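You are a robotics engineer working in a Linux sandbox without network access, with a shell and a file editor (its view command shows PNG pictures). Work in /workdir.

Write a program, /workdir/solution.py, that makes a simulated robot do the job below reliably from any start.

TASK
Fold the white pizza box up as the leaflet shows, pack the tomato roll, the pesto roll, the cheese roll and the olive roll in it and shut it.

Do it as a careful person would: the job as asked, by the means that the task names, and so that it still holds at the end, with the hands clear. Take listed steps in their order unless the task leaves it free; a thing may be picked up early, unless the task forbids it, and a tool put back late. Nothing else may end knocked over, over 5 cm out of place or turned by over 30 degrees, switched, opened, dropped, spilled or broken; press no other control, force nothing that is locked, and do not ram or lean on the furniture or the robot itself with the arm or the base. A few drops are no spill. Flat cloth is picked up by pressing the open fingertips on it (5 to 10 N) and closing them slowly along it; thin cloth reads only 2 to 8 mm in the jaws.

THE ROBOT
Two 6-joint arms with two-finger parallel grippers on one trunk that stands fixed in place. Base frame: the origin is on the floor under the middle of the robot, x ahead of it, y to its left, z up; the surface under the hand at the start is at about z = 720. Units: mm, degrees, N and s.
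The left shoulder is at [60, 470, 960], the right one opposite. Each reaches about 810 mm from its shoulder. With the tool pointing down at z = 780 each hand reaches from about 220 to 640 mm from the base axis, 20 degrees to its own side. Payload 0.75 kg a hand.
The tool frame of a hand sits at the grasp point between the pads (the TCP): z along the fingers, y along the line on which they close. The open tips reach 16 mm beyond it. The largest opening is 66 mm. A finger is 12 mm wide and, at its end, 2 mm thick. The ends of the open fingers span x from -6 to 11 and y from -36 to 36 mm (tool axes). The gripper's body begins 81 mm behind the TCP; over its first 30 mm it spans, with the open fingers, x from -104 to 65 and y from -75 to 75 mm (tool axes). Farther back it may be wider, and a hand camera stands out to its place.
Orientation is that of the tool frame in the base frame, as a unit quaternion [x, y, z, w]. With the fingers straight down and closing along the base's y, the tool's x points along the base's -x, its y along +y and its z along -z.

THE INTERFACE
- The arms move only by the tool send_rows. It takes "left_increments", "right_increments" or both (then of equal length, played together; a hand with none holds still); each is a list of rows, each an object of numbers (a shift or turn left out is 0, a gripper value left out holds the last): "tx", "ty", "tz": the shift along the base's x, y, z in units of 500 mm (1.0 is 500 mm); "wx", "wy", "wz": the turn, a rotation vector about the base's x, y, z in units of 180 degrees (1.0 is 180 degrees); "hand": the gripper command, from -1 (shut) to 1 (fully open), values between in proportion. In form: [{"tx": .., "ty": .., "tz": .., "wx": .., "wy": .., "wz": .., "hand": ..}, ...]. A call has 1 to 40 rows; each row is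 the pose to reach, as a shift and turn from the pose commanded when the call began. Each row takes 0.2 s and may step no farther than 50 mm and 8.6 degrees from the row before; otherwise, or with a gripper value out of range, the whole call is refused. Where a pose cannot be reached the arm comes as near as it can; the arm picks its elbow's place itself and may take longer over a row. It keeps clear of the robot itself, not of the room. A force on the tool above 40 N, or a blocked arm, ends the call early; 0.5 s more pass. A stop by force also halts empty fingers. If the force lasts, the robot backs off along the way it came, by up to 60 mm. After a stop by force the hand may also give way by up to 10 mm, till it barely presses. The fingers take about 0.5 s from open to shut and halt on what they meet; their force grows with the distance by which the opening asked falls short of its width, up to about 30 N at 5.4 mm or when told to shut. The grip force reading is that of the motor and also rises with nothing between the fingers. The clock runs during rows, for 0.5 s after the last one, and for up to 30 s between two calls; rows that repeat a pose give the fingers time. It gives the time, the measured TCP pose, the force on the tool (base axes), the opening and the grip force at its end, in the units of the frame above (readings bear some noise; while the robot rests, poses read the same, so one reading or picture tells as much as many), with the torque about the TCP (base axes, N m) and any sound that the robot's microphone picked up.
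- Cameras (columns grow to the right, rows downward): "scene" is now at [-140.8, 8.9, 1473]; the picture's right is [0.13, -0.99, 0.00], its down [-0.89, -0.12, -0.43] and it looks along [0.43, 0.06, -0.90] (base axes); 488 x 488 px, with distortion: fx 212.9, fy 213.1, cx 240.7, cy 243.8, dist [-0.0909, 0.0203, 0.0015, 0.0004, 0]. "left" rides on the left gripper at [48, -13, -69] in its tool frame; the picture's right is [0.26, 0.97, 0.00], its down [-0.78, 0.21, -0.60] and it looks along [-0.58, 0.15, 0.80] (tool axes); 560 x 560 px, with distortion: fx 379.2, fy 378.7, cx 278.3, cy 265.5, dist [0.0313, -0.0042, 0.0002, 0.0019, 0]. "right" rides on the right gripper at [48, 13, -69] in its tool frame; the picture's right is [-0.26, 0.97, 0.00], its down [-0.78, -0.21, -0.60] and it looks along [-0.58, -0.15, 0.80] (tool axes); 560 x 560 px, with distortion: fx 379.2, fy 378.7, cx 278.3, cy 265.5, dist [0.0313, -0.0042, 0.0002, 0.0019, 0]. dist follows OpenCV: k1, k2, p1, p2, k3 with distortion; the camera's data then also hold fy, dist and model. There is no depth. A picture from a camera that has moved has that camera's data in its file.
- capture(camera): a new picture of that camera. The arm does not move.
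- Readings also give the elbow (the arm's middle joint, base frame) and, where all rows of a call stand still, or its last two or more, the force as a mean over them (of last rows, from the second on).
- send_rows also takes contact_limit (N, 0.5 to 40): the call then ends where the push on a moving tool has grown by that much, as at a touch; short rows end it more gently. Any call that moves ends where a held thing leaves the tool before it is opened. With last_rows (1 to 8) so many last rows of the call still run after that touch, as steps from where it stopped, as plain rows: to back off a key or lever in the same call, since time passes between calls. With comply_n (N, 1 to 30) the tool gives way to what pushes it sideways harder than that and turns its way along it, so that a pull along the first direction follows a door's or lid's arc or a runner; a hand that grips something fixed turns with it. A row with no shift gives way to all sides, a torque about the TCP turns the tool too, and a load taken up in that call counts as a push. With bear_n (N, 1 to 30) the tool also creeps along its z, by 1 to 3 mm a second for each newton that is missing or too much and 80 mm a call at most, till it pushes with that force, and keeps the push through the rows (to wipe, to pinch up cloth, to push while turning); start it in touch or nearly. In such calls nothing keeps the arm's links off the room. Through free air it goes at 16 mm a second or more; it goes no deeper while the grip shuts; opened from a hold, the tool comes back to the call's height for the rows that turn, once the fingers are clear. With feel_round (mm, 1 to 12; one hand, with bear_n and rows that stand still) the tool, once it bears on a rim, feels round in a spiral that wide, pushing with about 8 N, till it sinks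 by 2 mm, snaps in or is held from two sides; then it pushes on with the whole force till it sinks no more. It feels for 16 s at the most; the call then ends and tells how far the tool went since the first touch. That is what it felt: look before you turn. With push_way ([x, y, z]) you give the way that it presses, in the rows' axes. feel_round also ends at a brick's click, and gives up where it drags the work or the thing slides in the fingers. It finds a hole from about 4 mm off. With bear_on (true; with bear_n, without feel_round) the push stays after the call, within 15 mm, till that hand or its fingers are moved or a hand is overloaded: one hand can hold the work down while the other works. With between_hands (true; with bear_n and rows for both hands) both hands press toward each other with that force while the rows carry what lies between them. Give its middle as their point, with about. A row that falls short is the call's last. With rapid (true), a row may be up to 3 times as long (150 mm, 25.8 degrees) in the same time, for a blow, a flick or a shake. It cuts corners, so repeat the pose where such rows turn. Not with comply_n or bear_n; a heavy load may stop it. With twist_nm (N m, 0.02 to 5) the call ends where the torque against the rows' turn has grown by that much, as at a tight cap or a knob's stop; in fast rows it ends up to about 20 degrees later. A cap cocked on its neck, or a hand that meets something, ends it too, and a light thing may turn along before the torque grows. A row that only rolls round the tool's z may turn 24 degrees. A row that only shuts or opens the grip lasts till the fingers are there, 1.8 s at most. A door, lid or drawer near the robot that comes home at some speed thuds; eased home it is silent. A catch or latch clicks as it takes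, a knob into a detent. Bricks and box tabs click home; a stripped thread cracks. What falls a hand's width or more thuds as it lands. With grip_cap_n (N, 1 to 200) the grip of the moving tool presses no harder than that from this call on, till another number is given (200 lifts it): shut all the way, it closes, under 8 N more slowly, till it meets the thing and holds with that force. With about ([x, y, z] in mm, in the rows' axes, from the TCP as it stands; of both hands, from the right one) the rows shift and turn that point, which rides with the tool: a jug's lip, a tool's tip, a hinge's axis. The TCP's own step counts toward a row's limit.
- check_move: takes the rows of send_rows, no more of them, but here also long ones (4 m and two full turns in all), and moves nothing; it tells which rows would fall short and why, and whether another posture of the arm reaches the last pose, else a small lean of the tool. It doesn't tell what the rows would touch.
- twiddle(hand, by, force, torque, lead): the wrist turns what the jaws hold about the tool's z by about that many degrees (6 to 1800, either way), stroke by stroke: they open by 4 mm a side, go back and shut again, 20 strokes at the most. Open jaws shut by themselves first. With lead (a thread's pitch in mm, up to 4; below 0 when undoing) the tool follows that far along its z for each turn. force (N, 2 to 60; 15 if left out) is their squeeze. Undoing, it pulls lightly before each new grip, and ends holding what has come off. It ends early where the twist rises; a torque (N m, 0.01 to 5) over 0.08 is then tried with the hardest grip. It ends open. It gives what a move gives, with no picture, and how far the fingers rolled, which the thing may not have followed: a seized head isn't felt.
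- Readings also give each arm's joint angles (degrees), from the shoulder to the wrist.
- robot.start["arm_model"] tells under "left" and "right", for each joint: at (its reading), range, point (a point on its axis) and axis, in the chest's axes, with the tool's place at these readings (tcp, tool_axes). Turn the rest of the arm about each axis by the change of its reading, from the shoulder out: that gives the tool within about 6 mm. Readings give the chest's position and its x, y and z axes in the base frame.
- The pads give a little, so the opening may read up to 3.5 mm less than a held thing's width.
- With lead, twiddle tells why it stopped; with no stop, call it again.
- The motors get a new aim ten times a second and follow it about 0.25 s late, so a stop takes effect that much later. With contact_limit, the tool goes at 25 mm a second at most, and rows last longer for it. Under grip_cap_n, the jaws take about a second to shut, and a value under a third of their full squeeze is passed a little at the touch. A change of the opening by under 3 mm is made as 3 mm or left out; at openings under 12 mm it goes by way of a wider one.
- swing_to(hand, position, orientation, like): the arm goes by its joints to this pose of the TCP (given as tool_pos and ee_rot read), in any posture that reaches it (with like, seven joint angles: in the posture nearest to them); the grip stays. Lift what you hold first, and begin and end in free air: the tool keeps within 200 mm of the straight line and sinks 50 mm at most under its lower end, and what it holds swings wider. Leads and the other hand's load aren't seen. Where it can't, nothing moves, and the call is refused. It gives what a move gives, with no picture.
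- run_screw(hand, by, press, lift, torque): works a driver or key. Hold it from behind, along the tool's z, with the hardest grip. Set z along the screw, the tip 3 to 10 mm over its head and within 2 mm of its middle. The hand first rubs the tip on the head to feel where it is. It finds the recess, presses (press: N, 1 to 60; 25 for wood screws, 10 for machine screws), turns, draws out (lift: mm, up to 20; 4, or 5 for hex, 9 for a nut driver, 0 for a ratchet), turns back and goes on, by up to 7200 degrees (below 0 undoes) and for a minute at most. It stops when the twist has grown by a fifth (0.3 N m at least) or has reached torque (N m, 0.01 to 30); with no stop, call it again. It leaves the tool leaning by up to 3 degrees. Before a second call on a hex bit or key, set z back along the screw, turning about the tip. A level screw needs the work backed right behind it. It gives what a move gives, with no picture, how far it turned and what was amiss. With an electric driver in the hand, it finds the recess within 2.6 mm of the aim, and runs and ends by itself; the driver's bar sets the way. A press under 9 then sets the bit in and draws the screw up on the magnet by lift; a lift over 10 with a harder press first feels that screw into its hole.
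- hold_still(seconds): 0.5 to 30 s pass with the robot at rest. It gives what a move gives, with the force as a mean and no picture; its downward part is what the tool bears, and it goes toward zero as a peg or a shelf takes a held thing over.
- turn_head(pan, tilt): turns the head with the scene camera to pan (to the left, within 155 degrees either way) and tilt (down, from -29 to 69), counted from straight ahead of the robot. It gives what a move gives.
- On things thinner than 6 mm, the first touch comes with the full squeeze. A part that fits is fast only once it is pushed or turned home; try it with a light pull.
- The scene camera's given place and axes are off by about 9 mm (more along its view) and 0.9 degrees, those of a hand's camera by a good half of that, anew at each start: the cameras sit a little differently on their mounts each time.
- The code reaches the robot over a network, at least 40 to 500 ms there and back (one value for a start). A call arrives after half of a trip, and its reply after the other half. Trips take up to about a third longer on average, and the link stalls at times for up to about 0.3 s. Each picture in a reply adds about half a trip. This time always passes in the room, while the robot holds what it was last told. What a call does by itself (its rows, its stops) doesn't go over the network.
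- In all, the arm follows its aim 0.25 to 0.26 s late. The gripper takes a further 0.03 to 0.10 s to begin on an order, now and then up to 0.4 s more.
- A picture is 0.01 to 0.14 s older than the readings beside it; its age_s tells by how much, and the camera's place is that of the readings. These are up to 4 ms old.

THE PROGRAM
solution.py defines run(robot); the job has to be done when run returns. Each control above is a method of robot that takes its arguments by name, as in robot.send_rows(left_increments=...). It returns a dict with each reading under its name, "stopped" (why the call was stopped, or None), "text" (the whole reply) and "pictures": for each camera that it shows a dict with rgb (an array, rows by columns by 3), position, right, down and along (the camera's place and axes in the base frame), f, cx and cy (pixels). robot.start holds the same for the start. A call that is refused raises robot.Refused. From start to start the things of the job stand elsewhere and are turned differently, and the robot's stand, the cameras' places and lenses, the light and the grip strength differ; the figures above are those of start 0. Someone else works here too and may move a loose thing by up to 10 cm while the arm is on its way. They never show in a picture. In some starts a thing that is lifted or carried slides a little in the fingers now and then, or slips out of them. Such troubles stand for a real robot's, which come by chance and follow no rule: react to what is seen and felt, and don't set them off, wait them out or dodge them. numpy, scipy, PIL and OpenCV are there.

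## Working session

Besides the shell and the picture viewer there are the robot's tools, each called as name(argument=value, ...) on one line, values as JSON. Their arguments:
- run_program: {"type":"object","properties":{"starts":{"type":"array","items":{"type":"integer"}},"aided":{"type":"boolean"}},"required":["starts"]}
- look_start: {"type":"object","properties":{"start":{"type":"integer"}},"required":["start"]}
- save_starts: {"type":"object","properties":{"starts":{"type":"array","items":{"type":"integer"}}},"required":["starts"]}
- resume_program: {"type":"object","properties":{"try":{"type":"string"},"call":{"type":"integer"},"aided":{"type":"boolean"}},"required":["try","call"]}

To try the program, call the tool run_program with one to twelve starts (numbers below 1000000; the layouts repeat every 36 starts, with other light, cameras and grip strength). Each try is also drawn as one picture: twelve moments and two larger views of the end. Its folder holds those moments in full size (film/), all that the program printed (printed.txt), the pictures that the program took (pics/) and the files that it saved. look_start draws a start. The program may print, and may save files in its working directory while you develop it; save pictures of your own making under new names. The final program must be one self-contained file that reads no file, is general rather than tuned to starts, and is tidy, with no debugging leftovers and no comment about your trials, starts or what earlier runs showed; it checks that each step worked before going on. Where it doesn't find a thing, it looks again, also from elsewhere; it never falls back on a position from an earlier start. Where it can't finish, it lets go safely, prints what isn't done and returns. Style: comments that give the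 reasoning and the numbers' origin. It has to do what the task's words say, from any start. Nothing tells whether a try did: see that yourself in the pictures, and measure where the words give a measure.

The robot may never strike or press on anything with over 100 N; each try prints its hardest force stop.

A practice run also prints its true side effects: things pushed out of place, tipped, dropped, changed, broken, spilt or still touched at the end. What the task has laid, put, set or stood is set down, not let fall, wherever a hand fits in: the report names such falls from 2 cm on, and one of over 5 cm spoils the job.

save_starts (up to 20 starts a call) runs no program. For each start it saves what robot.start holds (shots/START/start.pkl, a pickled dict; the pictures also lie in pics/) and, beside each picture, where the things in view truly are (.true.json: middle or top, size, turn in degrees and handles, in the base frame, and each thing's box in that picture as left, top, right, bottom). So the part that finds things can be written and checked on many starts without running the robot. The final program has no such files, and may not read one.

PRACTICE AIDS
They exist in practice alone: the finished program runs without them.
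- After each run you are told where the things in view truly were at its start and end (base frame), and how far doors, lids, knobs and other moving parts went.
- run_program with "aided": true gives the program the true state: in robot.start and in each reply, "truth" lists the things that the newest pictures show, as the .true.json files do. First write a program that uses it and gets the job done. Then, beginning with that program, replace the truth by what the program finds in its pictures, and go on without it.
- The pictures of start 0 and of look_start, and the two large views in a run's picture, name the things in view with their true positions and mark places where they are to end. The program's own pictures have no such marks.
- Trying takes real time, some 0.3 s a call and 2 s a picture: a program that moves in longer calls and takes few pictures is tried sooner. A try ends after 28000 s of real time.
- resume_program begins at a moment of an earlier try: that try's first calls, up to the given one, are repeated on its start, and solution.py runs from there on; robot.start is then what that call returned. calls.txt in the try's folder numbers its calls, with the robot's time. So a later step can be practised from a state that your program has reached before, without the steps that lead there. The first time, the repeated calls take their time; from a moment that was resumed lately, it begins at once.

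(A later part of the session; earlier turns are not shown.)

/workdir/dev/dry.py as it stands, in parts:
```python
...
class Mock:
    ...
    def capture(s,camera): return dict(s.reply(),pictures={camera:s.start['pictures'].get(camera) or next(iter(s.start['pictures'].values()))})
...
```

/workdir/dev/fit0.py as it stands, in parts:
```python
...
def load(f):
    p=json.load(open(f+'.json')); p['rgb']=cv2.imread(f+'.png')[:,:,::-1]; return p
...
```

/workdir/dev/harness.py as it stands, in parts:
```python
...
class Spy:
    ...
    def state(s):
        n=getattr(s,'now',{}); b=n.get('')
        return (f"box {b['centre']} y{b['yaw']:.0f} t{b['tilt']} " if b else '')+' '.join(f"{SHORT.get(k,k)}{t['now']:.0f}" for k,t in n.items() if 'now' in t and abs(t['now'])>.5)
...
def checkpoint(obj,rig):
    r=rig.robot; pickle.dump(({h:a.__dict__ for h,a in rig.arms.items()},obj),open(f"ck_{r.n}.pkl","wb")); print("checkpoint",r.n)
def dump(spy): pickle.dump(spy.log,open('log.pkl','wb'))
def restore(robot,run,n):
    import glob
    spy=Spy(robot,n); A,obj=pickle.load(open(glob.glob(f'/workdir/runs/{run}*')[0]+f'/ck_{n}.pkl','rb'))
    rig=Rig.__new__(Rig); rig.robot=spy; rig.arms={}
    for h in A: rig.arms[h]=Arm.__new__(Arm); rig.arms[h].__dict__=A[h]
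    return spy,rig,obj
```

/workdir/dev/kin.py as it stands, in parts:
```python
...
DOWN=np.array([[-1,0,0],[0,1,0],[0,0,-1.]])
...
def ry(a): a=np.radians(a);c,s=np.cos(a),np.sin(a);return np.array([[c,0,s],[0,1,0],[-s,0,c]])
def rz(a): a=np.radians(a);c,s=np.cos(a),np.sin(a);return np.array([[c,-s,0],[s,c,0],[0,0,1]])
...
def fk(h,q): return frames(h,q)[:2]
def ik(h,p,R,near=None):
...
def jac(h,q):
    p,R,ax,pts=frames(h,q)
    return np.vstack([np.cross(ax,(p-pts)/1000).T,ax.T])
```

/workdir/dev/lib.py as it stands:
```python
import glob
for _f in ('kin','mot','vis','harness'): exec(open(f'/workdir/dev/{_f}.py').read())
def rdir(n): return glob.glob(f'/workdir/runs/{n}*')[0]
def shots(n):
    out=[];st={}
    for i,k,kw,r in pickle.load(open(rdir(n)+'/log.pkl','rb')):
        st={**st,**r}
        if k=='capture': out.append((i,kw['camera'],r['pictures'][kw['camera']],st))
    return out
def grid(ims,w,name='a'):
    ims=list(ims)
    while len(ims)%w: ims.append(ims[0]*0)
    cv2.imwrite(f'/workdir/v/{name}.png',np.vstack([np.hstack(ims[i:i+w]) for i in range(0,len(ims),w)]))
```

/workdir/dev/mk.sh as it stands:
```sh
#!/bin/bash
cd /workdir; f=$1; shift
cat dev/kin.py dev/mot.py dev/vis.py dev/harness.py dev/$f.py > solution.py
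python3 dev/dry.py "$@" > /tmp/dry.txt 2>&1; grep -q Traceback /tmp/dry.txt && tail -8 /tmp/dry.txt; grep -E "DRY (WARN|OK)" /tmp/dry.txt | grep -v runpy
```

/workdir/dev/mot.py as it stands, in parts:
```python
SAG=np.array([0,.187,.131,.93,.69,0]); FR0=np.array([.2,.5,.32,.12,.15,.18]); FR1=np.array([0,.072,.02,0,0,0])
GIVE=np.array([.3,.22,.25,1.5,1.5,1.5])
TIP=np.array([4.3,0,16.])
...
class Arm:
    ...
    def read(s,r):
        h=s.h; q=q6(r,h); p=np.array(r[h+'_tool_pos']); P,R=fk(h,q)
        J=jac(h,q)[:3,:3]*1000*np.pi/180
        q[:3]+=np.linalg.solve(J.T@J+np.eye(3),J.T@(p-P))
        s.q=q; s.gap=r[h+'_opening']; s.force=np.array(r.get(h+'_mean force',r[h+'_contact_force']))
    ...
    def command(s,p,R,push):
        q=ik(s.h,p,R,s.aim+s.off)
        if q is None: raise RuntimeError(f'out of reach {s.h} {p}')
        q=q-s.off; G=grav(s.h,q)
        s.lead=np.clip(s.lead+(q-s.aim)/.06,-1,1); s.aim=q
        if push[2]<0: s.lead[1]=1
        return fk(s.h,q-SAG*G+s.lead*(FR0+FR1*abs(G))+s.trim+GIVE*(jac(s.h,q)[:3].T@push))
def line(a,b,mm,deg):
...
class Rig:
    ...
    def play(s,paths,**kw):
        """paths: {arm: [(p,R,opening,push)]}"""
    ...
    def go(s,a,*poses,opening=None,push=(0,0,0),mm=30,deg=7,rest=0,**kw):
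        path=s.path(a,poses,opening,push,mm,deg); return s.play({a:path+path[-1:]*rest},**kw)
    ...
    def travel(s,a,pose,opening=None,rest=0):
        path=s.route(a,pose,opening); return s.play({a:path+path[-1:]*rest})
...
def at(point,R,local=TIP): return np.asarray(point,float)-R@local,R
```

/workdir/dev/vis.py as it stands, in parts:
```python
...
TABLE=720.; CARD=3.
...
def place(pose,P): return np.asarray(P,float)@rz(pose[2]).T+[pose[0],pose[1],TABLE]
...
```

View /workdir/v/a.png

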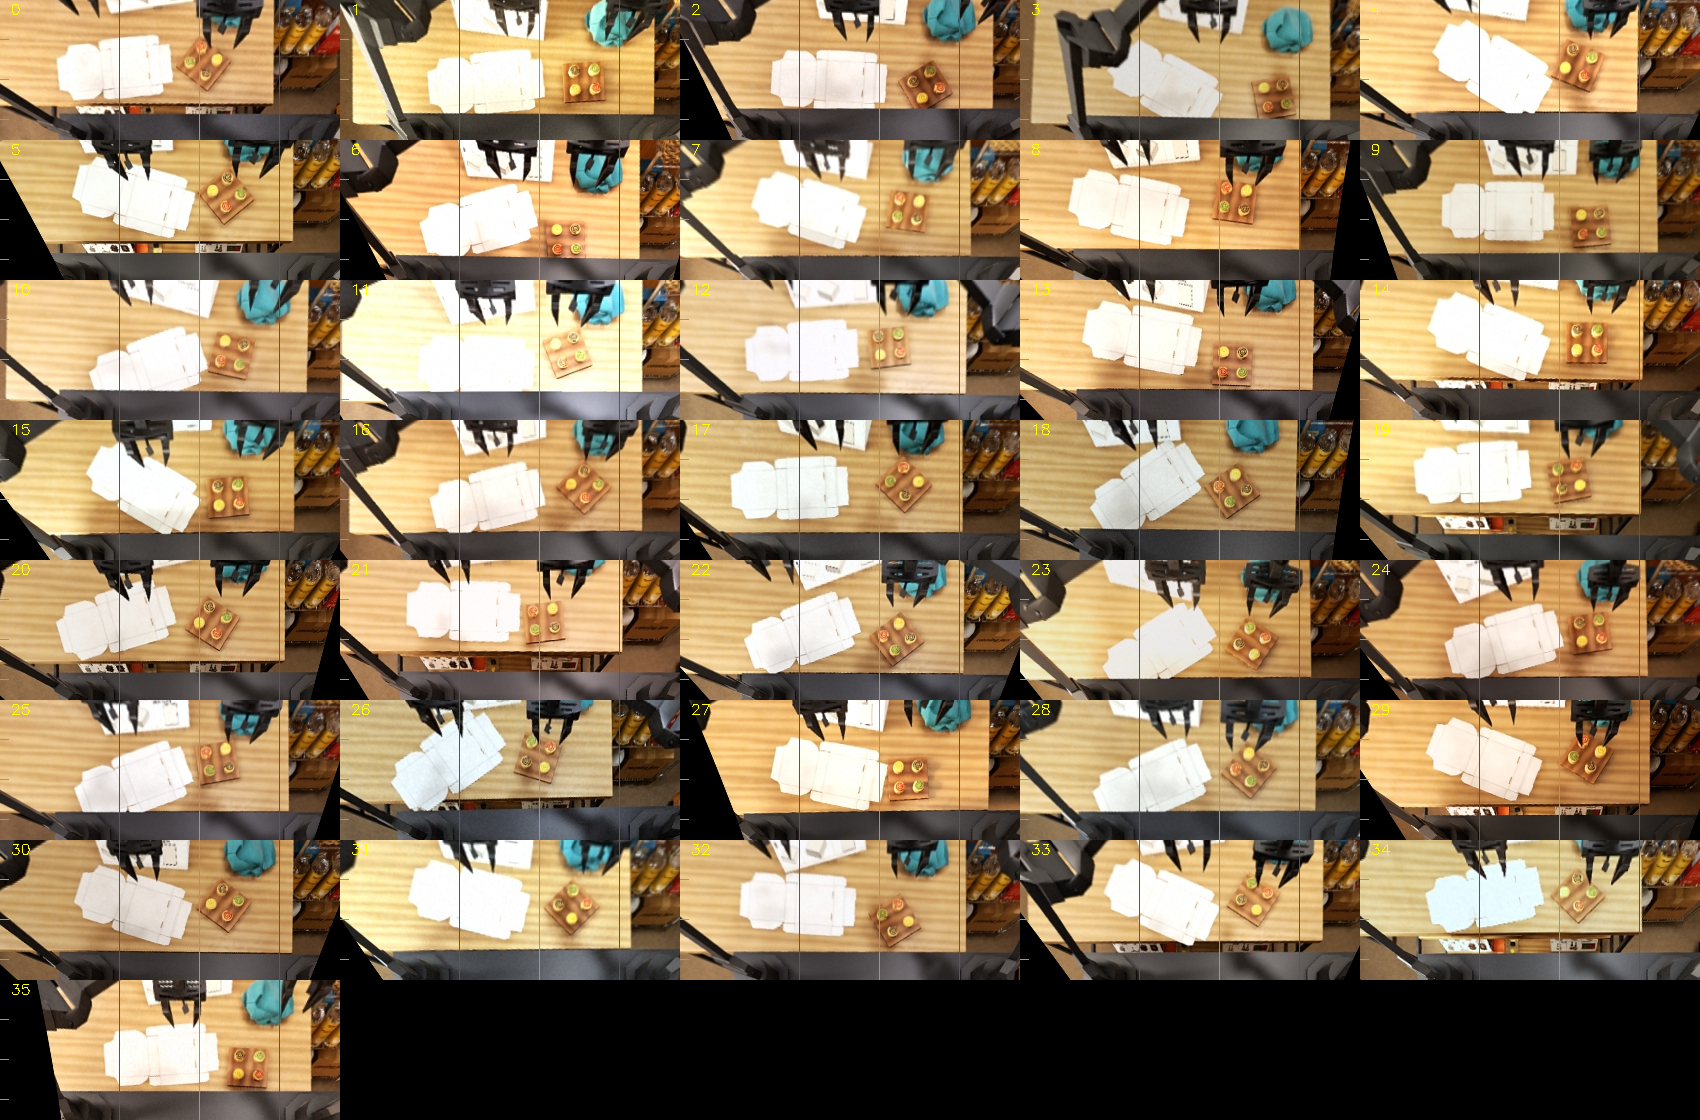

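```bash
cd /workdir; cat > dev/fold.py <<'E'
def frame(pose,uv,out): return place(pose,[*uv,0]),rz(pose[2]+out)
def best_side(a,poses_of):
    def cost(s):
        q=ik(a.h,*poses_of(s)[0]); worst=0
        if q is None: return 999
        for P in poses_of(s):
            q=ik(a.h,*P,q)
            if q is None: return 999
            worst=max(worst,abs(q[5]))
        return worst
    return min((1,-1),key=cost)
def drag(rig,a,pose,new,uv=(0,0)):
    R=min((rz(pose[2]+k)@DOWN for k in (0,90,180,270)),key=lambda R:abs(ik(a.h,*at(place(pose,[*uv,3]),R))[5]))
    p=place(pose,[*uv,3]); rig.travel(a,at(p+[0,0,80],R),opening=66); rig.go(a,at(p+[0,0,10],R),mm=15); rig.go(a,at(p,R),mm=3,push=(0,0,-4))
    R=rz(new[2]-pose[2])@R; p=place(new,[*uv,3])
    rig.go(a,at(p,R),mm=10,deg=3,push=(0,0,-4)); a.goal=a.pose(); rig.go(a,(a.goal[0]+[0,0,80],a.goal[1]),mm=12)
def raise_flap(rig,a,O,E,W,top,note=print):
    """One hand folds a flat flap: O on its crease, E's x points outward, W its width."""
    def pose(t,e,z=0,g=66,s=None):
        s=s or side; return at(O+E@[e,0,CARD+z],E@ry(-t)@rz(-90*s)@DOWN,TIP+[0,-s*g/2,0])
    side=best_side(a,lambda s:[pose(t,0,s=s) for t in range(0,43,6)])
    def anchor():
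        p,R=a.pose(); return ((p+R@(TIP+[0,-side*a.gap/2,0])-O)@E)[0]
    press=E@[-2,0,-13]; g=W+15; t0=-2.7*66/g; e=-10
    rig.travel(a,pose(t0,e,75,g),opening=g); rig.go(a,pose(t0,e,10,g),mm=15)
    rig.go(a,pose(t0,e,0,g),mm=3,push=(0,0,-5))
    for stroke in range(6):
        rig.go(a,pose(t0,e,0,g),push=press)
        rig.go(a,a.goal,opening=0,grip_cap_n=17,push=press,rest=8); note('close'); t=t0
        while t<40:
            e=anchor(); t1=min(40,t+11)
            rig.go(a,*[pose(k,e,0,a.gap+1) for k in np.linspace(t,t1,4)[1:]],deg=2,push=press); t=t1; note(f't{t:.0f}')
        if a.gap<25: break
        e=anchor(); g=W+15; g1=a.gap
        path=[pose(t,e,0,k)+(k,press*.5) for k in np.linspace(g1,g,4)[1:]]; a.goal=path[-1][:2]
        rig.play({a:path+rig.path(a,[pose(t0,e,0,g)],g,press*.5,deg=5)}); note('back')
    rig.go(a,pose(40,anchor(),0,a.gap),push=press,rest=4); e=anchor(); rig.go(a,pose(40,e,0,a.gap),push=press); note('faces')
    rig.go(a,pose(0,e,0,a.gap),deg=5,push=press*.4); note('upright'); e=anchor()
    rig.play({a:[pose(0,e+3-k,4,k)+(k,np.zeros(3)) for k in (3,3,10,18,26,34,42,50,58,66,66)]}); note('spread')
    D=64.5-W*np.cos(np.radians(70))
    e-=63; rig.go(a,pose(0,e,0),mm=3,push=press*.5); e=anchor(); path=[]
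    for k in np.linspace(66,D+1.5,7): path.append(pose(0,e,0,k)+(k,press))
    for t in np.arange(4,41,4): k=D*np.cos(np.radians(t))+1.5; path.append(pose(t,e,0,k)+(k,press))
    b=np.radians(180-top); g=(D*np.sin(b))/np.sin(b+np.radians(40))
    for k in np.linspace(k,g,5)[1:]: path.append(pose(40,e,0,k)+(k,press))
    rig.play({a:path+path[-1:]*2},grip_cap_n=200); note(f'over g{g:.1f}')
    path=[pose(t,e,0,k)+(k,press*.4) for t,k in zip(np.linspace(40,0,9),np.linspace(g,66,9))]
    rig.play({a:path}); rig.go(a,pose(0,e,75),mm=15); note('done')
E
cat >> dev/harness.py <<'E'
PARTS={'':(0,0),'lid':(0,234),'back wall':(0,119.5),'front wall':(0,-119.5),'inner wall':(0,-176.7)}
def tbox(spy,shift=(-5.4,.5)):
    n=spy.now; b=n.get('') or spy.T['']; yaw=b['yaw']
    far=[k for k in ('lid','inner wall') if k in n and abs(n[k]['centre'][2]-721.5)<2]
    if far:
        d=(np.array(n[far[0]]['centre'])-b['centre'])*np.sign(PARTS[far[0]][1]); yaw=np.degrees(np.arctan2(-d[0],d[1]))
    return np.array([b['centre'][0]+shift[0],b['centre'][1]+shift[1],yaw])
def noter(spy,a,part):
    def note(tag):
        t=spy.T.get(part); print(f"{spy.n}{tag}[g{a.gap:.0f} {t['now'] if t else -1:.0f}°]",end='\n' if tag in ('back','done') else ' ')
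    return note
E
sed -i 's#dev/vis.py dev/harness.py#dev/vis.py dev/fold.py dev/harness.py#' dev/mk.sh; sed -i "s/('kin','mot','vis','harness')/('kin','mot','vis','fold','harness')/" dev/lib.py
cat > dev/e12.py <<'E'
def run(robot):
    spy,rig,b=restore(robot,'008',31); L=rig.arms['left']; Rr=rig.arms['right']
    try:
        rig.travel(Rr,(np.array([430,0,900.]),rz(85)@ry(-20)@DOWN)); spy.capture(camera='right'); b=tbox(spy)
        drag(rig,L,b,[420,300,0],(0,60)); b=tbox(spy); print(b); checkpoint(b,rig)
        raise_flap(rig,L,*frame(b,(99,-60),0),51.2,148,noter(spy,L,'right side')); b=tbox(spy); print(b); checkpoint(b,rig)
        raise_flap(rig,L,*frame(b,(-99,0),180),51.2,148,noter(spy,L,'left side')); b=tbox(spy); print(b); spy.capture(camera='right'); checkpoint(b,rig)
    finally: dump(spy)
E
sed -i 's/grep -E "DRY (WARN|OK)" \/tmp\/dry.txt/grep -oE "DRY (WARN|OK).*" \/tmp\/dry.txt/' dev/mk.sh; dev/mk.sh e12 008 31
```

```text
    rig.travel(a,pose(t0,e,75,g),opening=g); rig.go(a,pose(t0,e,10,g),mm=15)
    ~~~~~~~~~~^^^^^^^^^^^^^^^^^^^^^^^^^^^^^
  File "/workdir/solution.py", line 114, in travel
    path=s.route(a,pose,opening); return s.play({a:path+path[-1:]*rest})
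  File "/workdir/solution.py", line 108, in route
    if q1 is None: raise RuntimeError(f'out of reach {a.h} {pose[0]}')
                   ^^^^^^^^^^^^^^^^^^^^^^^^^^^^^^^^^^^^^^^^^^^^^^^^^^^
RuntimeError: out of reach left [538.8  54.3 812.4]
DRY OK',m.n,'calls',round(m.t),'s')
```

resume_program(try="008_start35", call=31, aided=true)

```text
start 35: the program ran to its end; ended at 151 s after 42 calls; force stops 3, the hardest at 48 N; side effects: none; picture: runs/018_start35/film.png
truly, at the start (base frame, mm): white pizza box middle [417.0, 109.0, 721.0], turned 4.0 degrees; tomato roll middle [300.0, -289.0, 742.0], turned 177.0 degrees; white pizza box inside top [417.0, 111.0, 723.0], turned 4.0 degrees; pesto roll middle [390.0, -294.0, 742.0], turned -103.0 degrees; cheese roll middle [306.0, -193.0, 742.0], turned -23.0 degrees; olive roll middle [396.0, -198.0, 742.0], turned 57.0 degrees; white pizza box left side middle [293.0, 100.0, 721.0], turned to 0.0 degrees (shut 90.0, open 0.0); white pizza box left front ear middle [302.0, -19.0, 721.0], turned to -0.0 degrees (shut 90.0, open 0.0); white pizza box front wall middle [426.0, -10.0, 721.0], turned to -0.0 degrees (shut 90.0, open 0.0); white pizza box wall top middle [428.0, -39.0, 721.0], turned to -0.0 degrees (shut 90.0, open 0.0); white pizza box inner wall middle [430.0, -67.0, 721.0], turned to -0.0 degrees (shut 90.0, open 0.0); white pizza box left back ear middle [284.0, 219.0, 721.0], turned to 0.0 degrees (shut 90.0, open 0.0); white pizza box back wall middle [409.0, 229.0, 721.0], turned to -0.0 degrees (shut 90.0, open 0.0); serving board middle [348.0, -243.0, 726.0], turned 177.0 degrees; white pizza box right side middle [542.0, 119.0, 721.0], turned to 0.0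 degrees (shut 90.0, open 0.0); white pizza box right front ear middle [550.0, -1.0, 721.0], turned to -0.0 degrees (shut 90.0, open 0.0)
truly, at the end (base frame, mm): white pizza box middle [441.0, 266.0, 722.0], turned 1.0 degrees; tomato roll middle [300.0, -289.0, 742.0], turned 177.0 degrees; white pizza box inside top [441.0, 268.0, 723.0], turned 1.0 degrees; pesto roll middle [390.0, -294.0, 742.0], turned -103.0 degrees; cheese roll middle [306.0, -193.0, 742.0], turned -23.0 degrees; olive roll middle [396.0, -198.0, 742.0], turned 57.0 degrees; white pizza box left side middle [317.0, 264.0, 724.0], turned to 6.6 degrees (shut 90.0, open 0.0); white pizza box left back ear middle [314.0, 383.0, 724.0], turned to 0.1 degrees (shut 90.0, open 0.0); white pizza box left front ear middle [319.0, 144.0, 724.0], turned to 0.0 degrees (shut 90.0, open 0.0); white pizza box back wall middle [439.0, 386.0, 722.0], turned to 0.0 degrees (shut 90.0, open 0.0); white pizza box front wall middle [443.0, 146.0, 722.0], turned to 0.1 degrees (shut 90.0, open 0.0); white pizza box wall top middle [444.0, 118.0, 722.0], turned to -0.0 degrees (shut 90.0, open 0.0); white pizza box inner wall middle [444.0, 89.0, 722.0], turned to -0.0 degrees (shut 90.0, open 0.0); white pizza box right side middle [566.0, 269.0, 724.0], turned to 5.1 degrees (shut 90.0, open 0.0); white pizza box left lid wing middle [322.0, 502.0, 722.0], turned to 0.3 degrees (shut 90.0, open 0.0); white pizza box right back ear middle [563.0, 388.0, 724.0], turned to 0.0 degrees (shut 90.0, open 0.0)
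truly, parts that move: white pizza box left side turns from 90 (shut) to 0 (open) degrees: 0 at the start, 0 to 23.8 on the way, 6.6 at the end; white pizza box left front ear turns from 90 (shut) to 0 (open) degrees: -0 at the start, -0 to -0 on the way, 0 at the end; white pizza box front wall turns from 90 (shut) to 0 (open) degrees: -0 at the start, -0 to 0.3 on the way, 0.1 at the end; white pizza box wall top turns from 90 (shut) to 0 (open) degrees: -0 at the start, -0 to -0 on the way, -0 at the end; white pizza box inner wall turns from 90 (shut) to 0 (open) degrees: -0 at the start, -0 to -0 on the way, -0 at the end; white pizza box left back ear turns from 90 (shut) to 0 (open) degrees: 0 at the start, 0 to 0.1 on the way, 0.1 at the end; white pizza box back wall turns from 90 (shut) to 0 (open) degrees: -0 at the start, -0 to 0.4 on the way, 0 at the end; white pizza box right side turns from 90 (shut) to 0 (open) degrees: 0 at the start, 0 to 12.7 on the way, 5.1 at the end
[420.6 271.5  -2.9]
checkpoint 38
43close[g59 0°] 44t8[g58 13°] 45t19[g34 5°] 46t30[g0 5°] 47t40[g0 5°] 49faces[g0 5°] 50upright[g0 5°] 51spread[g66 5°] 53over g26.2[g27 5°] 55done[g66 5°]
[433.6 266.5  -1. ]
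checkpoint 55
STOPPED stopped in row 1 (left hand): the force on the tool passed its limit at 48 N (the readings are from after the stop); the commanded pose is now the measured one
60close[g63 0°] 61t8[g55 12°] 62t19[g54 24°] 63t30[g27 8°] 64t40[g0 1°] STOPPED stopped in row 3 (left hand): the force on the tool passed its limit at 40 N (the readings are from after the stop); the commanded pose is now the measured one
66faces[g0 1°] 67upright[g0 1°] 68spread[g66 5°] STOPPED stopped in row 19 (left hand): the force on the tool passed its limit at 40 N (the readings are from after the stop); the commanded pose is now the measured one
70over g26.2[g42 7°] 72done[g66 7°]
[435.6 266.5   1. ]
checkpoint 73
```

```bash
cd /workdir; cat > dev/tr.py <<'E'
import sys
exec(open('/workdir/dev/lib.py').read())
run,h=sys.argv[1:3]; lo,hi=int(sys.argv[3]),int(sys.argv[4]); d=rdir(run)
A,_=pickle.load(open(sorted(glob.glob(d+'/ck_*'))[0],'rb')); off=A[h]['off']
class S: pass
spy=Spy.__new__(Spy); spy.T={}
for n,k,kw,r in pickle.load(open(d+'/log.pkl','rb')):
    spy.note(r)
    if k!='send_rows' or not lo<=n<=hi: continue
    a=Arm(h,r); a.off=off; p,R=a.pose(); b=tbox(spy)
    T=[(p+R@(TIP+[0,s*a.gap/2,0])-[b[0],b[1],TABLE])@rz(b[2]) for s in (-1,1)]
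    print(n,T[0],T[1],'g',a.gap,'S',r[h+'_grasp_force'],'F',a.force,'q',a.q[:3].round(),b,' '.join(spy.state().split()[6:]))
E
python3 dev/tr.py 018 left 41 46;python3 dev/tr.py 018 left 58 64
```

```text
41 [ 89.2 -60.3   4.1] [152.9 -60.3   1.5] g 63.8 S 0.0 F [-17.1   9.6  15.7] q [30. 58. 57.] [420.6 271.5  -2.9] 
42 [ 89.2 -60.5   3.8] [153.4 -60.4   1.1] g 64.2 S 0.1 F [ 1.7  1.  21.3] q [30. 58. 57.] [420.6 271.5  -2.9] 
43 [ 90.3 -59.8   3.8] [149.2 -60.    1.2] g 58.9 S 14.6 F [ 0.7  0.9 22.4] q [30. 58. 57.] [421.6 270.5  -2.9] 
44 [ 90.1 -59.6   4.1] [147.6 -59.9  12.4] g 58.1 S 13.4 F [ 21.1 -11.   21.5] q [32. 50. 73.] [421.6 270.5  -2.9] RS13
45 [ 93.9 -59.5   4.5] [125.9 -59.6  15.3] g 33.8 S 0.4 F [ 2.1 -3.  24.6] q [35. 45. 86.] [421.6 270.5  -2.6] RS5
46 [ 94.7 -59.4   4.6] [ 94.7 -59.4   4.6] g 0.0 S 0.5 F [ 8.  -7.9 14.2] q [38. 43. 97.] [429.6 268.5  -1.6] RS5
58 [-156.8    2.2    0.5] [-90.8   2.    3.9] g 66.1 S 0.5 F [-11.5  10.3  29.5] q [ 42.  25. 129.] [433.6 266.5  -1. ] RS5
59 [-156.7    2.2    0.3] [-90.7   2.    3.8] g 66.1 S 0.5 F [-7.3  4.8 37.7] q [ 42.  25. 129.] [433.6 266.5  -1. ] RS5
60 [-155.5    1.9    0.7] [-92.5   1.7   4.1] g 63.1 S 0.5 F [-9.2  5.6 39.3] q [ 42.  25. 129.] [433.6 265.5  -1.3] RS5
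61 [-150.     1.6   10.9] [-95.4   1.4   3.5] g 55.1 S 14.8 F [-15.1   8.5  23.7] q [ 37.  28. 122.] [432.6 265.5  -1.3] LS12 RS5
62 [-146.9    1.5   21.2] [-95.5   1.4   3.8] g 54.3 S 13.4 F [-18.3   8.6  26.1] q [ 34.  32. 113.] [432.6 265.5  -1.3] LS24 RS5
63 [-126.3    1.8   17.5] [-103.     1.9    4.7] g 26.6 S 0.0 F [-12.1   4.9  13.5] q [ 30.  39. 104.] [432.6 265.5  -1.2] LS8 RS5
64 [-113.4    4.1    4. ] [-113.4    4.1    4. ] g 0.0 S 11.5 F [-18.4   7.7  16.9] q [28. 46. 95.] [432.6 267.5   0. ] LS1 RS5
```

```bash
cd /workdir; python3 - <<'E'
s=open('dev/mot.py').read()
s=s.replace("        return fk(s.h,q-SAG*G+s.lead*(FR0+FR1*abs(G))+s.trim+GIVE*(jac(s.h,q)[:3].T@push))",
"""        J=jac(s.h,q); extra=s.lead*(FR0+FR1*abs(G))+s.trim+GIVE*(J[:3].T@push)
        felt=np.linalg.norm(np.linalg.lstsq(J.T,extra/STIFF,rcond=.02)[0][:3]); s.felt=felt
        if push.any(): extra*=min(1,31/felt)
        return fk(s.h,q-SAG*G+extra)""").replace("TIP=np","STIFF=np.array([.25,.187,.131,.93,.69,1.])\nTIP=np")
open('dev/mot.py','w').write(s)
s=open('dev/fold.py').read()
s=s[:s.index('def raise_flap')]+'''def stroke(rig,a,O,E,W,phi,goal,note=print):
    """One stroke of one hand on a flap: O on its crease, E's x points outward, W its width, phi its angle now."""
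    def pose(t,e,z=0,g=66,s=None):
        s=s or side; return at(O+E@[e,0,CARD+z],E@ry(-t)@rz(-90*s)@DOWN,TIP+[0,-s*g/2,0])
    side=best_side(a,lambda s:[pose(t,0,s=s) for t in range(0,43,6)])
    def anchor():
        p,R=a.pose(); return ((p+R@(TIP+[0,-side*a.gap/2,0])-O)@E)[0]
    def row(t,e,g,push,z=0): return pose(t,e,z,g)+(g,np.array(push,float))
    edge=W*np.cos(np.radians(phi))+1.5*np.sin(np.radians(phi)); over=phi>55
    g=66 if over else min(66,edge+15); e=edge+5-g; t0=-1 if over else -2.8*66/g; press=E@[-2,0,-13]
    rig.travel(a,pose(t0,e,75,g),opening=g); rig.go(a,pose(t0,e,10,g),mm=15)
    rig.go(a,pose(t0,e,0,g),mm=3,push=(0,0,-5)); rig.go(a,a.goal,push=press)
    if over:
        e=anchor(); D=-e; path=[row(0,e,k,press) for k in np.linspace(g,D+1.5,6)]
        path+=[row(t,e,D*np.cos(np.radians(t))+1.5,press) for t in np.arange(4,41,4)]; t=40
        b=np.radians(180-goal); end=D*np.sin(b)/np.sin(b+np.radians(t))
        path+=[row(t,e,k,press) for k in np.linspace(path[-1][2],end,5)[1:]]
        rig.play({a:path+path[-1:]*3},grip_cap_n=200); note(f'over D{D:.0f} g{end:.1f}')
    else:
        rig.go(a,a.goal,opening=0,grip_cap_n=17,push=press,rest=9); note('close'); t=t0; top=17 if phi<3 else 28 if phi<10 else 40
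        while t<top:
            e=anchor(); t1=min(top,t+11); g=a.gap
            rig.go(a,*[pose(k,e,0,g+1) for k in np.linspace(t,t1,4)[1:]],deg=2,push=press); t=t1; note(f't{t:.0f}')
            if a.gap<g-12 and phi<20: break
        if phi>=20 and a.gap<25: rig.go(a,pose(t,anchor(),0,a.gap/2),push=press,rest=4); note('faces')
    e=anchor(); g=a.gap; wide=66 if over else min(66,max(g+12,W*.6+15)); n=max(3,int(t/5))
    rig.play({a:[row(t*(1-k),e,g+(wide-g)*min(1,2*k),press*.2) for k in np.linspace(0,1,n+1)[1:]]+[row(0,e,wide,(0,0,0),z) for z in (8,20,40,60,75)]}); note('done')
'''
open('dev/fold.py','w').write(s)
open('dev/harness.py','a').write('''def flap(rig,a,part,uv,out,W,rest,goal):
    spy=rig.robot
    for i in range(8):
        if part not in spy.now: spy.capture(camera=a.h)
        phi=spy.T[part]['now']; b=tbox(spy)
        if phi>rest: break
        print(b,end=' '); stroke(rig,a,*frame(b,uv,out),W,phi,goal,noter(spy,a,part))
''')
E
cat > dev/e12.py <<'E'
def run(robot):
    spy,rig,b=restore(robot,'018',38); L=rig.arms['left']; Rr=rig.arms['right']
    try:
        flap(rig,L,'right side',(99,-60),0,51.2,80,150); checkpoint(b,rig)
        flap(rig,L,'left side',(-99,0),180,51.2,80,150); spy.capture(camera='right'); checkpoint(b,rig)
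    finally: dump(spy)
E
sed -i 's/grep -q Traceback \/tmp\/dry.txt && tail -8/grep -q Traceback \/tmp\/dry.txt \&\& tail -4/' dev/mk.sh; dev/mk.sh e12 018 38 | sort | uniq | head
```

```text
DRY OK 129 calls 224 s
```

resume_program(try="018_start35", call=38, aided=true)

```text
start 35: the program ran to its end; ended at 410 s after 139 calls; force stops 2, the hardest at 40 N; side effects: none; picture: runs/019_start35/film.png
truly, at the start (base frame, mm): white pizza box middle [417.0, 109.0, 721.0], turned 4.0 degrees; tomato roll middle [300.0, -289.0, 742.0], turned 177.0 degrees; white pizza box inside top [417.0, 111.0, 723.0], turned 4.0 degrees; pesto roll middle [390.0, -294.0, 742.0], turned -103.0 degrees; cheese roll middle [306.0, -193.0, 742.0], turned -23.0 degrees; olive roll middle [396.0, -198.0, 742.0], turned 57.0 degrees; white pizza box left side middle [293.0, 100.0, 721.0], turned to 0.0 degrees (shut 90.0, open 0.0); white pizza box left front ear middle [302.0, -19.0, 721.0], turned to -0.0 degrees (shut 90.0, open 0.0); white pizza box front wall middle [426.0, -10.0, 721.0], turned to -0.0 degrees (shut 90.0, open 0.0); white pizza box wall top middle [428.0, -39.0, 721.0], turned to -0.0 degrees (shut 90.0, open 0.0); white pizza box inner wall middle [430.0, -67.0, 721.0], turned to -0.0 degrees (shut 90.0, open 0.0); white pizza box left back ear middle [284.0, 219.0, 721.0], turned to 0.0 degrees (shut 90.0, open 0.0); white pizza box back wall middle [409.0, 229.0, 721.0], turned to -0.0 degrees (shut 90.0, open 0.0); serving board middle [348.0, -243.0, 726.0], turned 177.0 degrees; white pizza box right side middle [542.0, 119.0, 721.0], turned to 0.0 degrees (shut 90.0, open 0.0); white pizza box right front ear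 middle [550.0, -1.0, 721.0], turned to -0.0 degrees (shut 90.0, open 0.0)
truly, at the end (base frame, mm): white pizza box middle [457.0, 249.0, 721.0], turned -5.0 degrees; tomato roll middle [300.0, -289.0, 742.0], turned 177.0 degrees; white pizza box inside top [457.0, 251.0, 723.0], turned -5.0 degrees; pesto roll middle [390.0, -294.0, 742.0], turned -103.0 degrees; cheese roll middle [306.0, -193.0, 742.0], turned -23.0 degrees; olive roll middle [396.0, -198.0, 742.0], turned 57.0 degrees; white pizza box left side middle [354.0, 257.0, 747.0], turned to 80.0 degrees (shut 90.0, open 0.0); white pizza box left back ear middle [363.0, 376.0, 747.0], turned to -0.6 degrees (shut 90.0, open 0.0); white pizza box left front ear middle [344.0, 138.0, 747.0], turned to -0.6 degrees (shut 90.0, open 0.0); white pizza box front wall middle [448.0, 130.0, 722.0], turned to 0.1 degrees (shut 90.0, open 0.0); white pizza box back wall middle [467.0, 369.0, 722.0], turned to 0.0 degrees (shut 90.0, open 0.0); white pizza box inner wall middle [443.0, 73.0, 722.0], turned to -0.0 degrees (shut 90.0, open 0.0); white pizza box wall top middle [445.0, 101.0, 722.0], turned to -0.0 degrees (shut 90.0, open 0.0); white pizza box right side middle [561.0, 241.0, 747.0], turned to 78.9 degrees (shut 90.0, open 0.0); white pizza box right front ear middle [553.0, 121.0, 746.0], turned to -4.1 degrees (shut 90.0, open 0.0); white pizza box right back ear middle [572.0, 360.0, 746.0], turned to -4.1 degrees (shut 90.0, open 0.0)
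truly, parts that move: white pizza box left side turns from 90 (shut) to 0 (open) degrees: 0 at the start, 0 to 142.1 on the way, 80 at the end; white pizza box left front ear turns from 90 (shut) to 0 (open) degrees: -0 at the start, -15.8 to 0.4 on the way, -0.6 at the end; white pizza box front wall turns from 90 (shut) to 0 (open) degrees: -0 at the start, -0 to 0.3 on the way, 0.1 at the end; white pizza box wall top turns from 90 (shut) to 0 (open) degrees: -0 at the start, -0.1 to -0 on the way, -0 at the end; white pizza box inner wall turns from 90 (shut) to 0 (open) degrees: -0 at the start, -0 to -0 on the way, -0 at the end; white pizza box left back ear turns from 90 (shut) to 0 (open) degrees: 0 at the start, -15.8 to 0.4 on the way, -0.6 at the end; white pizza box back wall turns from 90 (shut) to 0 (open) degrees: -0 at the start, -0 to 0.1 on the way, 0 at the end; white pizza box right side turns from 90 (shut) to 0 (open) degrees: 0 at the start, 0 to 139.2 on the way, 78.9 at the end
[420.6 271.5  -2.9] 43close[g58 0°] 44t8[g57 12°] 45t17[g21 4°] 46done[g46 3°]
[425.6 269.5  -2.6] 51close[g56 3°] 52t8[g56 16°] STOPPED stopped in row 6 (left hand): the force on the tool passed its limit at 40 N (the readings are from after the stop); the commanded pose is now the measured one
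53t19[g49 7°] 54t28[g0 1°] 55done[g46 5°]
[429.6 265.5  -2.9] 60close[g48 6°] 61t8[g48 16°] 62t19[g48 27°] 63t28[g48 36°] 64done[g60 12°]
[427.6 266.5  -2.9] 69close[g47 13°] 70t8[g47 23°] 71t19[g47 35°] 72t30[g45 47°] 73t40[g45 57°] 74done[g58 25°]
[428.6 265.5  -2.9] 79close[g43 24°] 80t8[g42 35°] 81t19[g42 46°] 82t30[g41 58°] 83t40[g41 69°] 84done[g52 34°]
[430.6 265.5  -2.9] 89close[g11 70°] 90t8[g2 92°] 91t19[g3 101°] 92t30[g3 112°] 93t40[g6 118°] 94faces[g5 119°] 95done[g46 67°]
[443.6 261.5  -2.9] STOPPED stopped in row 21 (left hand): the held thing left the tool; the commanded pose is now the measured one
100over D43 g23.1[g22 139°] 101done[g66 75°]
[444.6 260.5  -3.2] STOPPED stopped in row 23 (left hand): the held thing left the tool; the commanded pose is now the measured one
106over D48 g25.5[g27 139°] 107done[g66 80°]
checkpoint 107
[441.6 260.5  -3.6] 112close[g57 -0°] 113t8[g57 12°] 114t17[g33 5°] 115done[g45 4°]
[441.6 260.5  -3.9] 120close[g58 4°] 121t8[g57 16°] STOPPED stopped in row 6 (left hand): the force on the tool passed its limit at 40 N (the readings are from after the stop); the commanded pose is now the measured one
122t19[g47 6°] 123t28[g0 6°] 124done[g46 6°]
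[441.6 258.5  -4.2] 129close[g58 6°] 130t8[g51 17°] 131t19[g48 27°] 132t28[g48 36°] 133done[g60 12°]
[442.6 257.5  -4.2] 138close[g54 12°] 139t8[g47 23°] 140t19[g47 34°] 141t30[g46 45°] 142t40[g46 55°] 143done[g58 24°]
[442.6 256.5  -4.2] 148close[g48 24°] 149t8[g41 37°] 150t19[g41 48°] 151t30[g41 59°] 152t40[g38 71°] 153done[g50 34°]
[443.6 255.5  -4.5] 158close[g3 80°] 159t8[g2 92°] 160t19[g3 101°] 161t30[g4 109°] 162t40[g8 115°] 163faces[g6 118°] 164done[g46 66°]
[440.6 254.5  -5.2] 169over D37 g19.6[g21 141°] 170done[g66 76°]
[445.6 251.5  -5.2] 175over D45 g23.7[g24 142°] 176done[g66 80°]
checkpoint 177
```

```bash
cd /workdir; for n in "99 100" "105 106" "168 169" "174 175" "52 53" "121 122"; do python3 dev/tr.py 019 left $n; done
```

```text
99 [ 54.9 -59.1   3.9] [120.9 -58.8   1.5] g 66.1 S 0.1 F [ 6.5 -2.1 19.3] q [31. 57. 60.] [444.6 261.5  -3.2] RS67
100 [ 60.4 -59.    8.2] [ 77.  -58.9  22.2] g 21.7 S 3.1 F [-1.4  3.4  2.1] q [ 41.  41. 105.] [443.6 261.5  -3.2] RFE-7 RS139 RBE-7
105 [ 50.  -60.6   3.9] [115.7 -60.2   2.1] g 65.7 S 0.0 F [ 2.7  0.5 17.2] q [31. 56. 62.] [445.6 260.5  -3.2] RS75
106 [ 55.4 -60.5   5.6] [ 76.  -60.3  23.1] g 27.0 S 2.7 F [ 8.8  0.3 17.4] q [ 42.  41. 106.] [442.6 260.5  -3.2] RFE-13 RS139 RBE-13
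168 [-127.7    2.8    2.3] [-63.1   3.3   3.6] g 64.6 S 0.0 F [-6.7  4.5 22.3] q [ 37.  29. 120.] [441.6 254.5  -5.2] LS65 RS79 RFE-4 RBE-4
169 [-81.7   2.5  18. ] [-65.3   2.3   4.5] g 21.3 S 7.0 F [-23.7  10.8  24.1] q [28. 53. 79.] [443.6 252.5  -4.8] LS141 LFE-13 LBE-13 RS79 RFE-4 RBE-4
174 [-119.7    2.6    2.3] [-55.5   2.6   3.4] g 64.2 S 0.1 F [-7.9  4.5 21.4] q [ 37.  30. 117.] [446.6 251.5  -5.2] LS76 RS79 RFE-4 RBE-4
175 [-77.9   2.   20.5] [-59.    1.6   5.2] g 24.3 S 3.6 F [-19.7   8.7  22.2] q [27. 54. 75.] [450.6 250.5  -4.5] LS142 LFE-16 LBE-16 RS79 RFE-4 RBE-4
52 [ 91.7 -58.4   4.2] [147.  -58.6  12.1] g 55.9 S 14.1 F [18.7 -8.4 21.2] q [31. 52. 70.] [427.6 268.5  -2.3] RS16
53 [100.2 -57.8   5.3] [146.8 -57.3  20.5] g 49.0 S 1.2 F [-4.1  2.3 -0.2] q [34. 47. 82.] [422.6 269.5  -2.9] RS7
121 [-149.1    0.4   11.2] [-92.2   0.5   3.7] g 57.4 S 14.3 F [-16.2   9.7  24.7] q [ 36.  29. 119.] [441.6 259.5  -3.6] LS16 RS80 RFE-4
122 [-147.4   -1.4   19.3] [-103.3   -0.9    4.2] g 46.7 S 0.1 F [ 6.2 -3.   1.7] q [ 33.  34. 110.] [448.6 259.5  -3.9] LS6 RS80 RFE-4
```

```bash
cd /workdir; python3 - <<'E'
s=open('dev/fold.py').read()
s=s.replace("press=E@[-2,0,-13]","press=E@[-2 if over else -BIAS,0,-13]").replace("grip_cap_n=17","grip_cap_n=CAP").replace("top=17 if phi<3 else 28 if phi<10 else 40","top=40")
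open('dev/fold.py','w').write("CAP,BIAS=11,7\n"+s)
E
cat > dev/e13.py <<'E'
def run(robot):
    spy,rig,b=restore(robot,'018',38); L=rig.arms['left']; Rr=rig.arms['right']
    try:
        for part,uv,out,W in (('right side',(99,-60),0,51.2),('left side',(-99,0),180,51.2),('lid flap',(0,323),90,41.5),('left lid wing',(-94.3,230),180,42.7),('right lid wing',(94.3,285),0,42.7)):
            b=tbox(spy); print(part,b,end=' '); stroke(rig,L,*frame(b,uv,out),W,0,150,noter(spy,L,part))
    finally: dump(spy)
E
dev/mk.sh e13 018 38 | sort | uniq | head
```

```text
DRY OK 50 calls 100 s
DRY WARN call 48 left {'jump'} [-19.  33. 132. 133.  11. -68.]
DRY WARN call 50 left {'jump'} [-15.  17. 119.  -1.  39.  69.]
```

resume_program(try="018_start35", call=38, aided=true)

```text
start 35: the program ran to its end; ended at 185 s after 43 calls; force stops 1, the hardest at 46 N; side effects: none; picture: runs/020_start35/film.png
truly, at the start (base frame, mm): white pizza box middle [417.0, 109.0, 721.0], turned 4.0 degrees; tomato roll middle [300.0, -289.0, 742.0], turned 177.0 degrees; white pizza box inside top [417.0, 111.0, 723.0], turned 4.0 degrees; pesto roll middle [390.0, -294.0, 742.0], turned -103.0 degrees; cheese roll middle [306.0, -193.0, 742.0], turned -23.0 degrees; olive roll middle [396.0, -198.0, 742.0], turned 57.0 degrees; white pizza box left side middle [293.0, 100.0, 721.0], turned to 0.0 degrees (shut 90.0, open 0.0); white pizza box left front ear middle [302.0, -19.0, 721.0], turned to -0.0 degrees (shut 90.0, open 0.0); white pizza box front wall middle [426.0, -10.0, 721.0], turned to -0.0 degrees (shut 90.0, open 0.0); white pizza box wall top middle [428.0, -39.0, 721.0], turned to -0.0 degrees (shut 90.0, open 0.0); white pizza box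 inner wall middle [430.0, -67.0, 721.0], turned to -0.0 degrees (shut 90.0, open 0.0); white pizza box left back ear middle [284.0, 219.0, 721.0], turned to 0.0 degrees (shut 90.0, open 0.0); white pizza box back wall middle [409.0, 229.0, 721.0], turned to -0.0 degrees (shut 90.0, open 0.0); serving board middle [348.0, -243.0, 726.0], turned 177.0 degrees; white pizza box right side middle [542.0, 119.0, 721.0], turned to 0.0 degrees (shut 90.0, open 0.0); white pizza box right front ear middle [550.0, -1.0, 721.0], turned to -0.0 degrees (shut 90.0, open 0.0)
truly, at the end (base frame, mm): white pizza box middle [434.0, 270.0, 722.0], turned -1.0 degrees; tomato roll middle [300.0, -289.0, 742.0], turned 177.0 degrees; white pizza box inside top [434.0, 272.0, 723.0], turned -1.0 degrees; pesto roll middle [390.0, -294.0, 742.0], turned -103.0 degrees; cheese roll middle [306.0, -193.0, 742.0], turned -23.0 degrees; olive roll middle [396.0, -198.0, 742.0], turned 57.0 degrees; white pizza box right lid wing middle [552.0, 506.0, 727.0], turned to 16.7 degrees (shut 90.0, open 0.0); white pizza box lid flap middle [440.0, 613.0, 727.0], turned to 15.3 degrees (shut 90.0, open 0.0); white pizza box lid middle [438.0, 504.0, 721.0], turned to 0.0 degrees (shut 90.0, open 0.0); white pizza box right back ear middle [560.0, 387.0, 722.0], turned to 0.1 degrees (shut 90.0, open 0.0); white pizza box inner wall middle [431.0, 93.0, 722.0], turned to -0.0 degrees (shut 90.0, open 0.0); white pizza box wall top middle [431.0, 121.0, 722.0], turned to -0.0 degrees (shut 90.0, open 0.0); white pizza box back wall middle [436.0, 390.0, 722.0], turned to -0.0 degrees (shut 90.0, open 0.0); white pizza box front wall middle [432.0, 150.0, 722.0], turned to 0.0 degrees (shut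 90.0, open 0.0); white pizza box left lid wing middle [324.0, 510.0, 722.0], turned to 0.0 degrees (shut 90.0, open 0.0); white pizza box right front ear middle [556.0, 148.0, 722.0], turned to 0.1 degrees (shut 90.0, open 0.0)
truly, parts that move: white pizza box left side turns from 90 (shut) to 0 (open) degrees: 0 at the start, 0 to 0.2 on the way, 0 at the end; white pizza box left front ear turns from 90 (shut) to 0 (open) degrees: -0 at the start, -0 to 0.1 on the way, 0.1 at the end; white pizza box front wall turns from 90 (shut) to 0 (open) degrees: -0 at the start, -0 to 0.1 on the way, 0 at the end; white pizza box wall top turns from 90 (shut) to 0 (open) degrees: -0 at the start, -0 to -0 on the way, -0 at the end; white pizza box inner wall turns from 90 (shut) to 0 (open) degrees: -0 at the start, -0 to -0 on the way, -0 at the end; white pizza box left back ear turns from 90 (shut) to 0 (open) degrees: 0 at the start, 0 to 0.1 on the way, 0.1 at the end; white pizza box back wall turns from 90 (shut) to 0 (open) degrees: -0 at the start, -0.1 to -0 on the way, -0 at the end; white pizza box right side turns from 90 (shut) to 0 (open) degrees: 0 at the start, 0 to 11.7 on the way, 0.1 at the end
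right side [420.6 271.5  -2.9] 43close[g57 0°] 44t8[g55 12°] 45t19[g9 0°] 46done[g46 0°]
left side [421.6 268.5  -1.9] STOPPED stopped in row 1 (left hand): the force on the tool passed its limit at 46 N (the readings are from after the stop); the commanded pose is now the measured one
51close[g66 0°] 52t8[g31 0°] 53done[g46 0°]
lid flap [431.6 269.5  -1.3] 58close[g40 0°] 59t8[g40 10°] 60t19[g40 21°] 61t30[g40 31°] 62t40[g40 41°] 63done[g52 15°]
left lid wing [433.6 270.5  -1.5] 68close[g58 0°] 69t8[g47 10°] 70t19[g7 0°] 71done[g40 0°]
right lid wing [442.6 272.5  -1.5] 76close[g43 0°] 77t8[g42 10°] 78t19[g41 21°] 79t30[g41 32°] 80t40[g40 42°] 81done[g52 17°]
```

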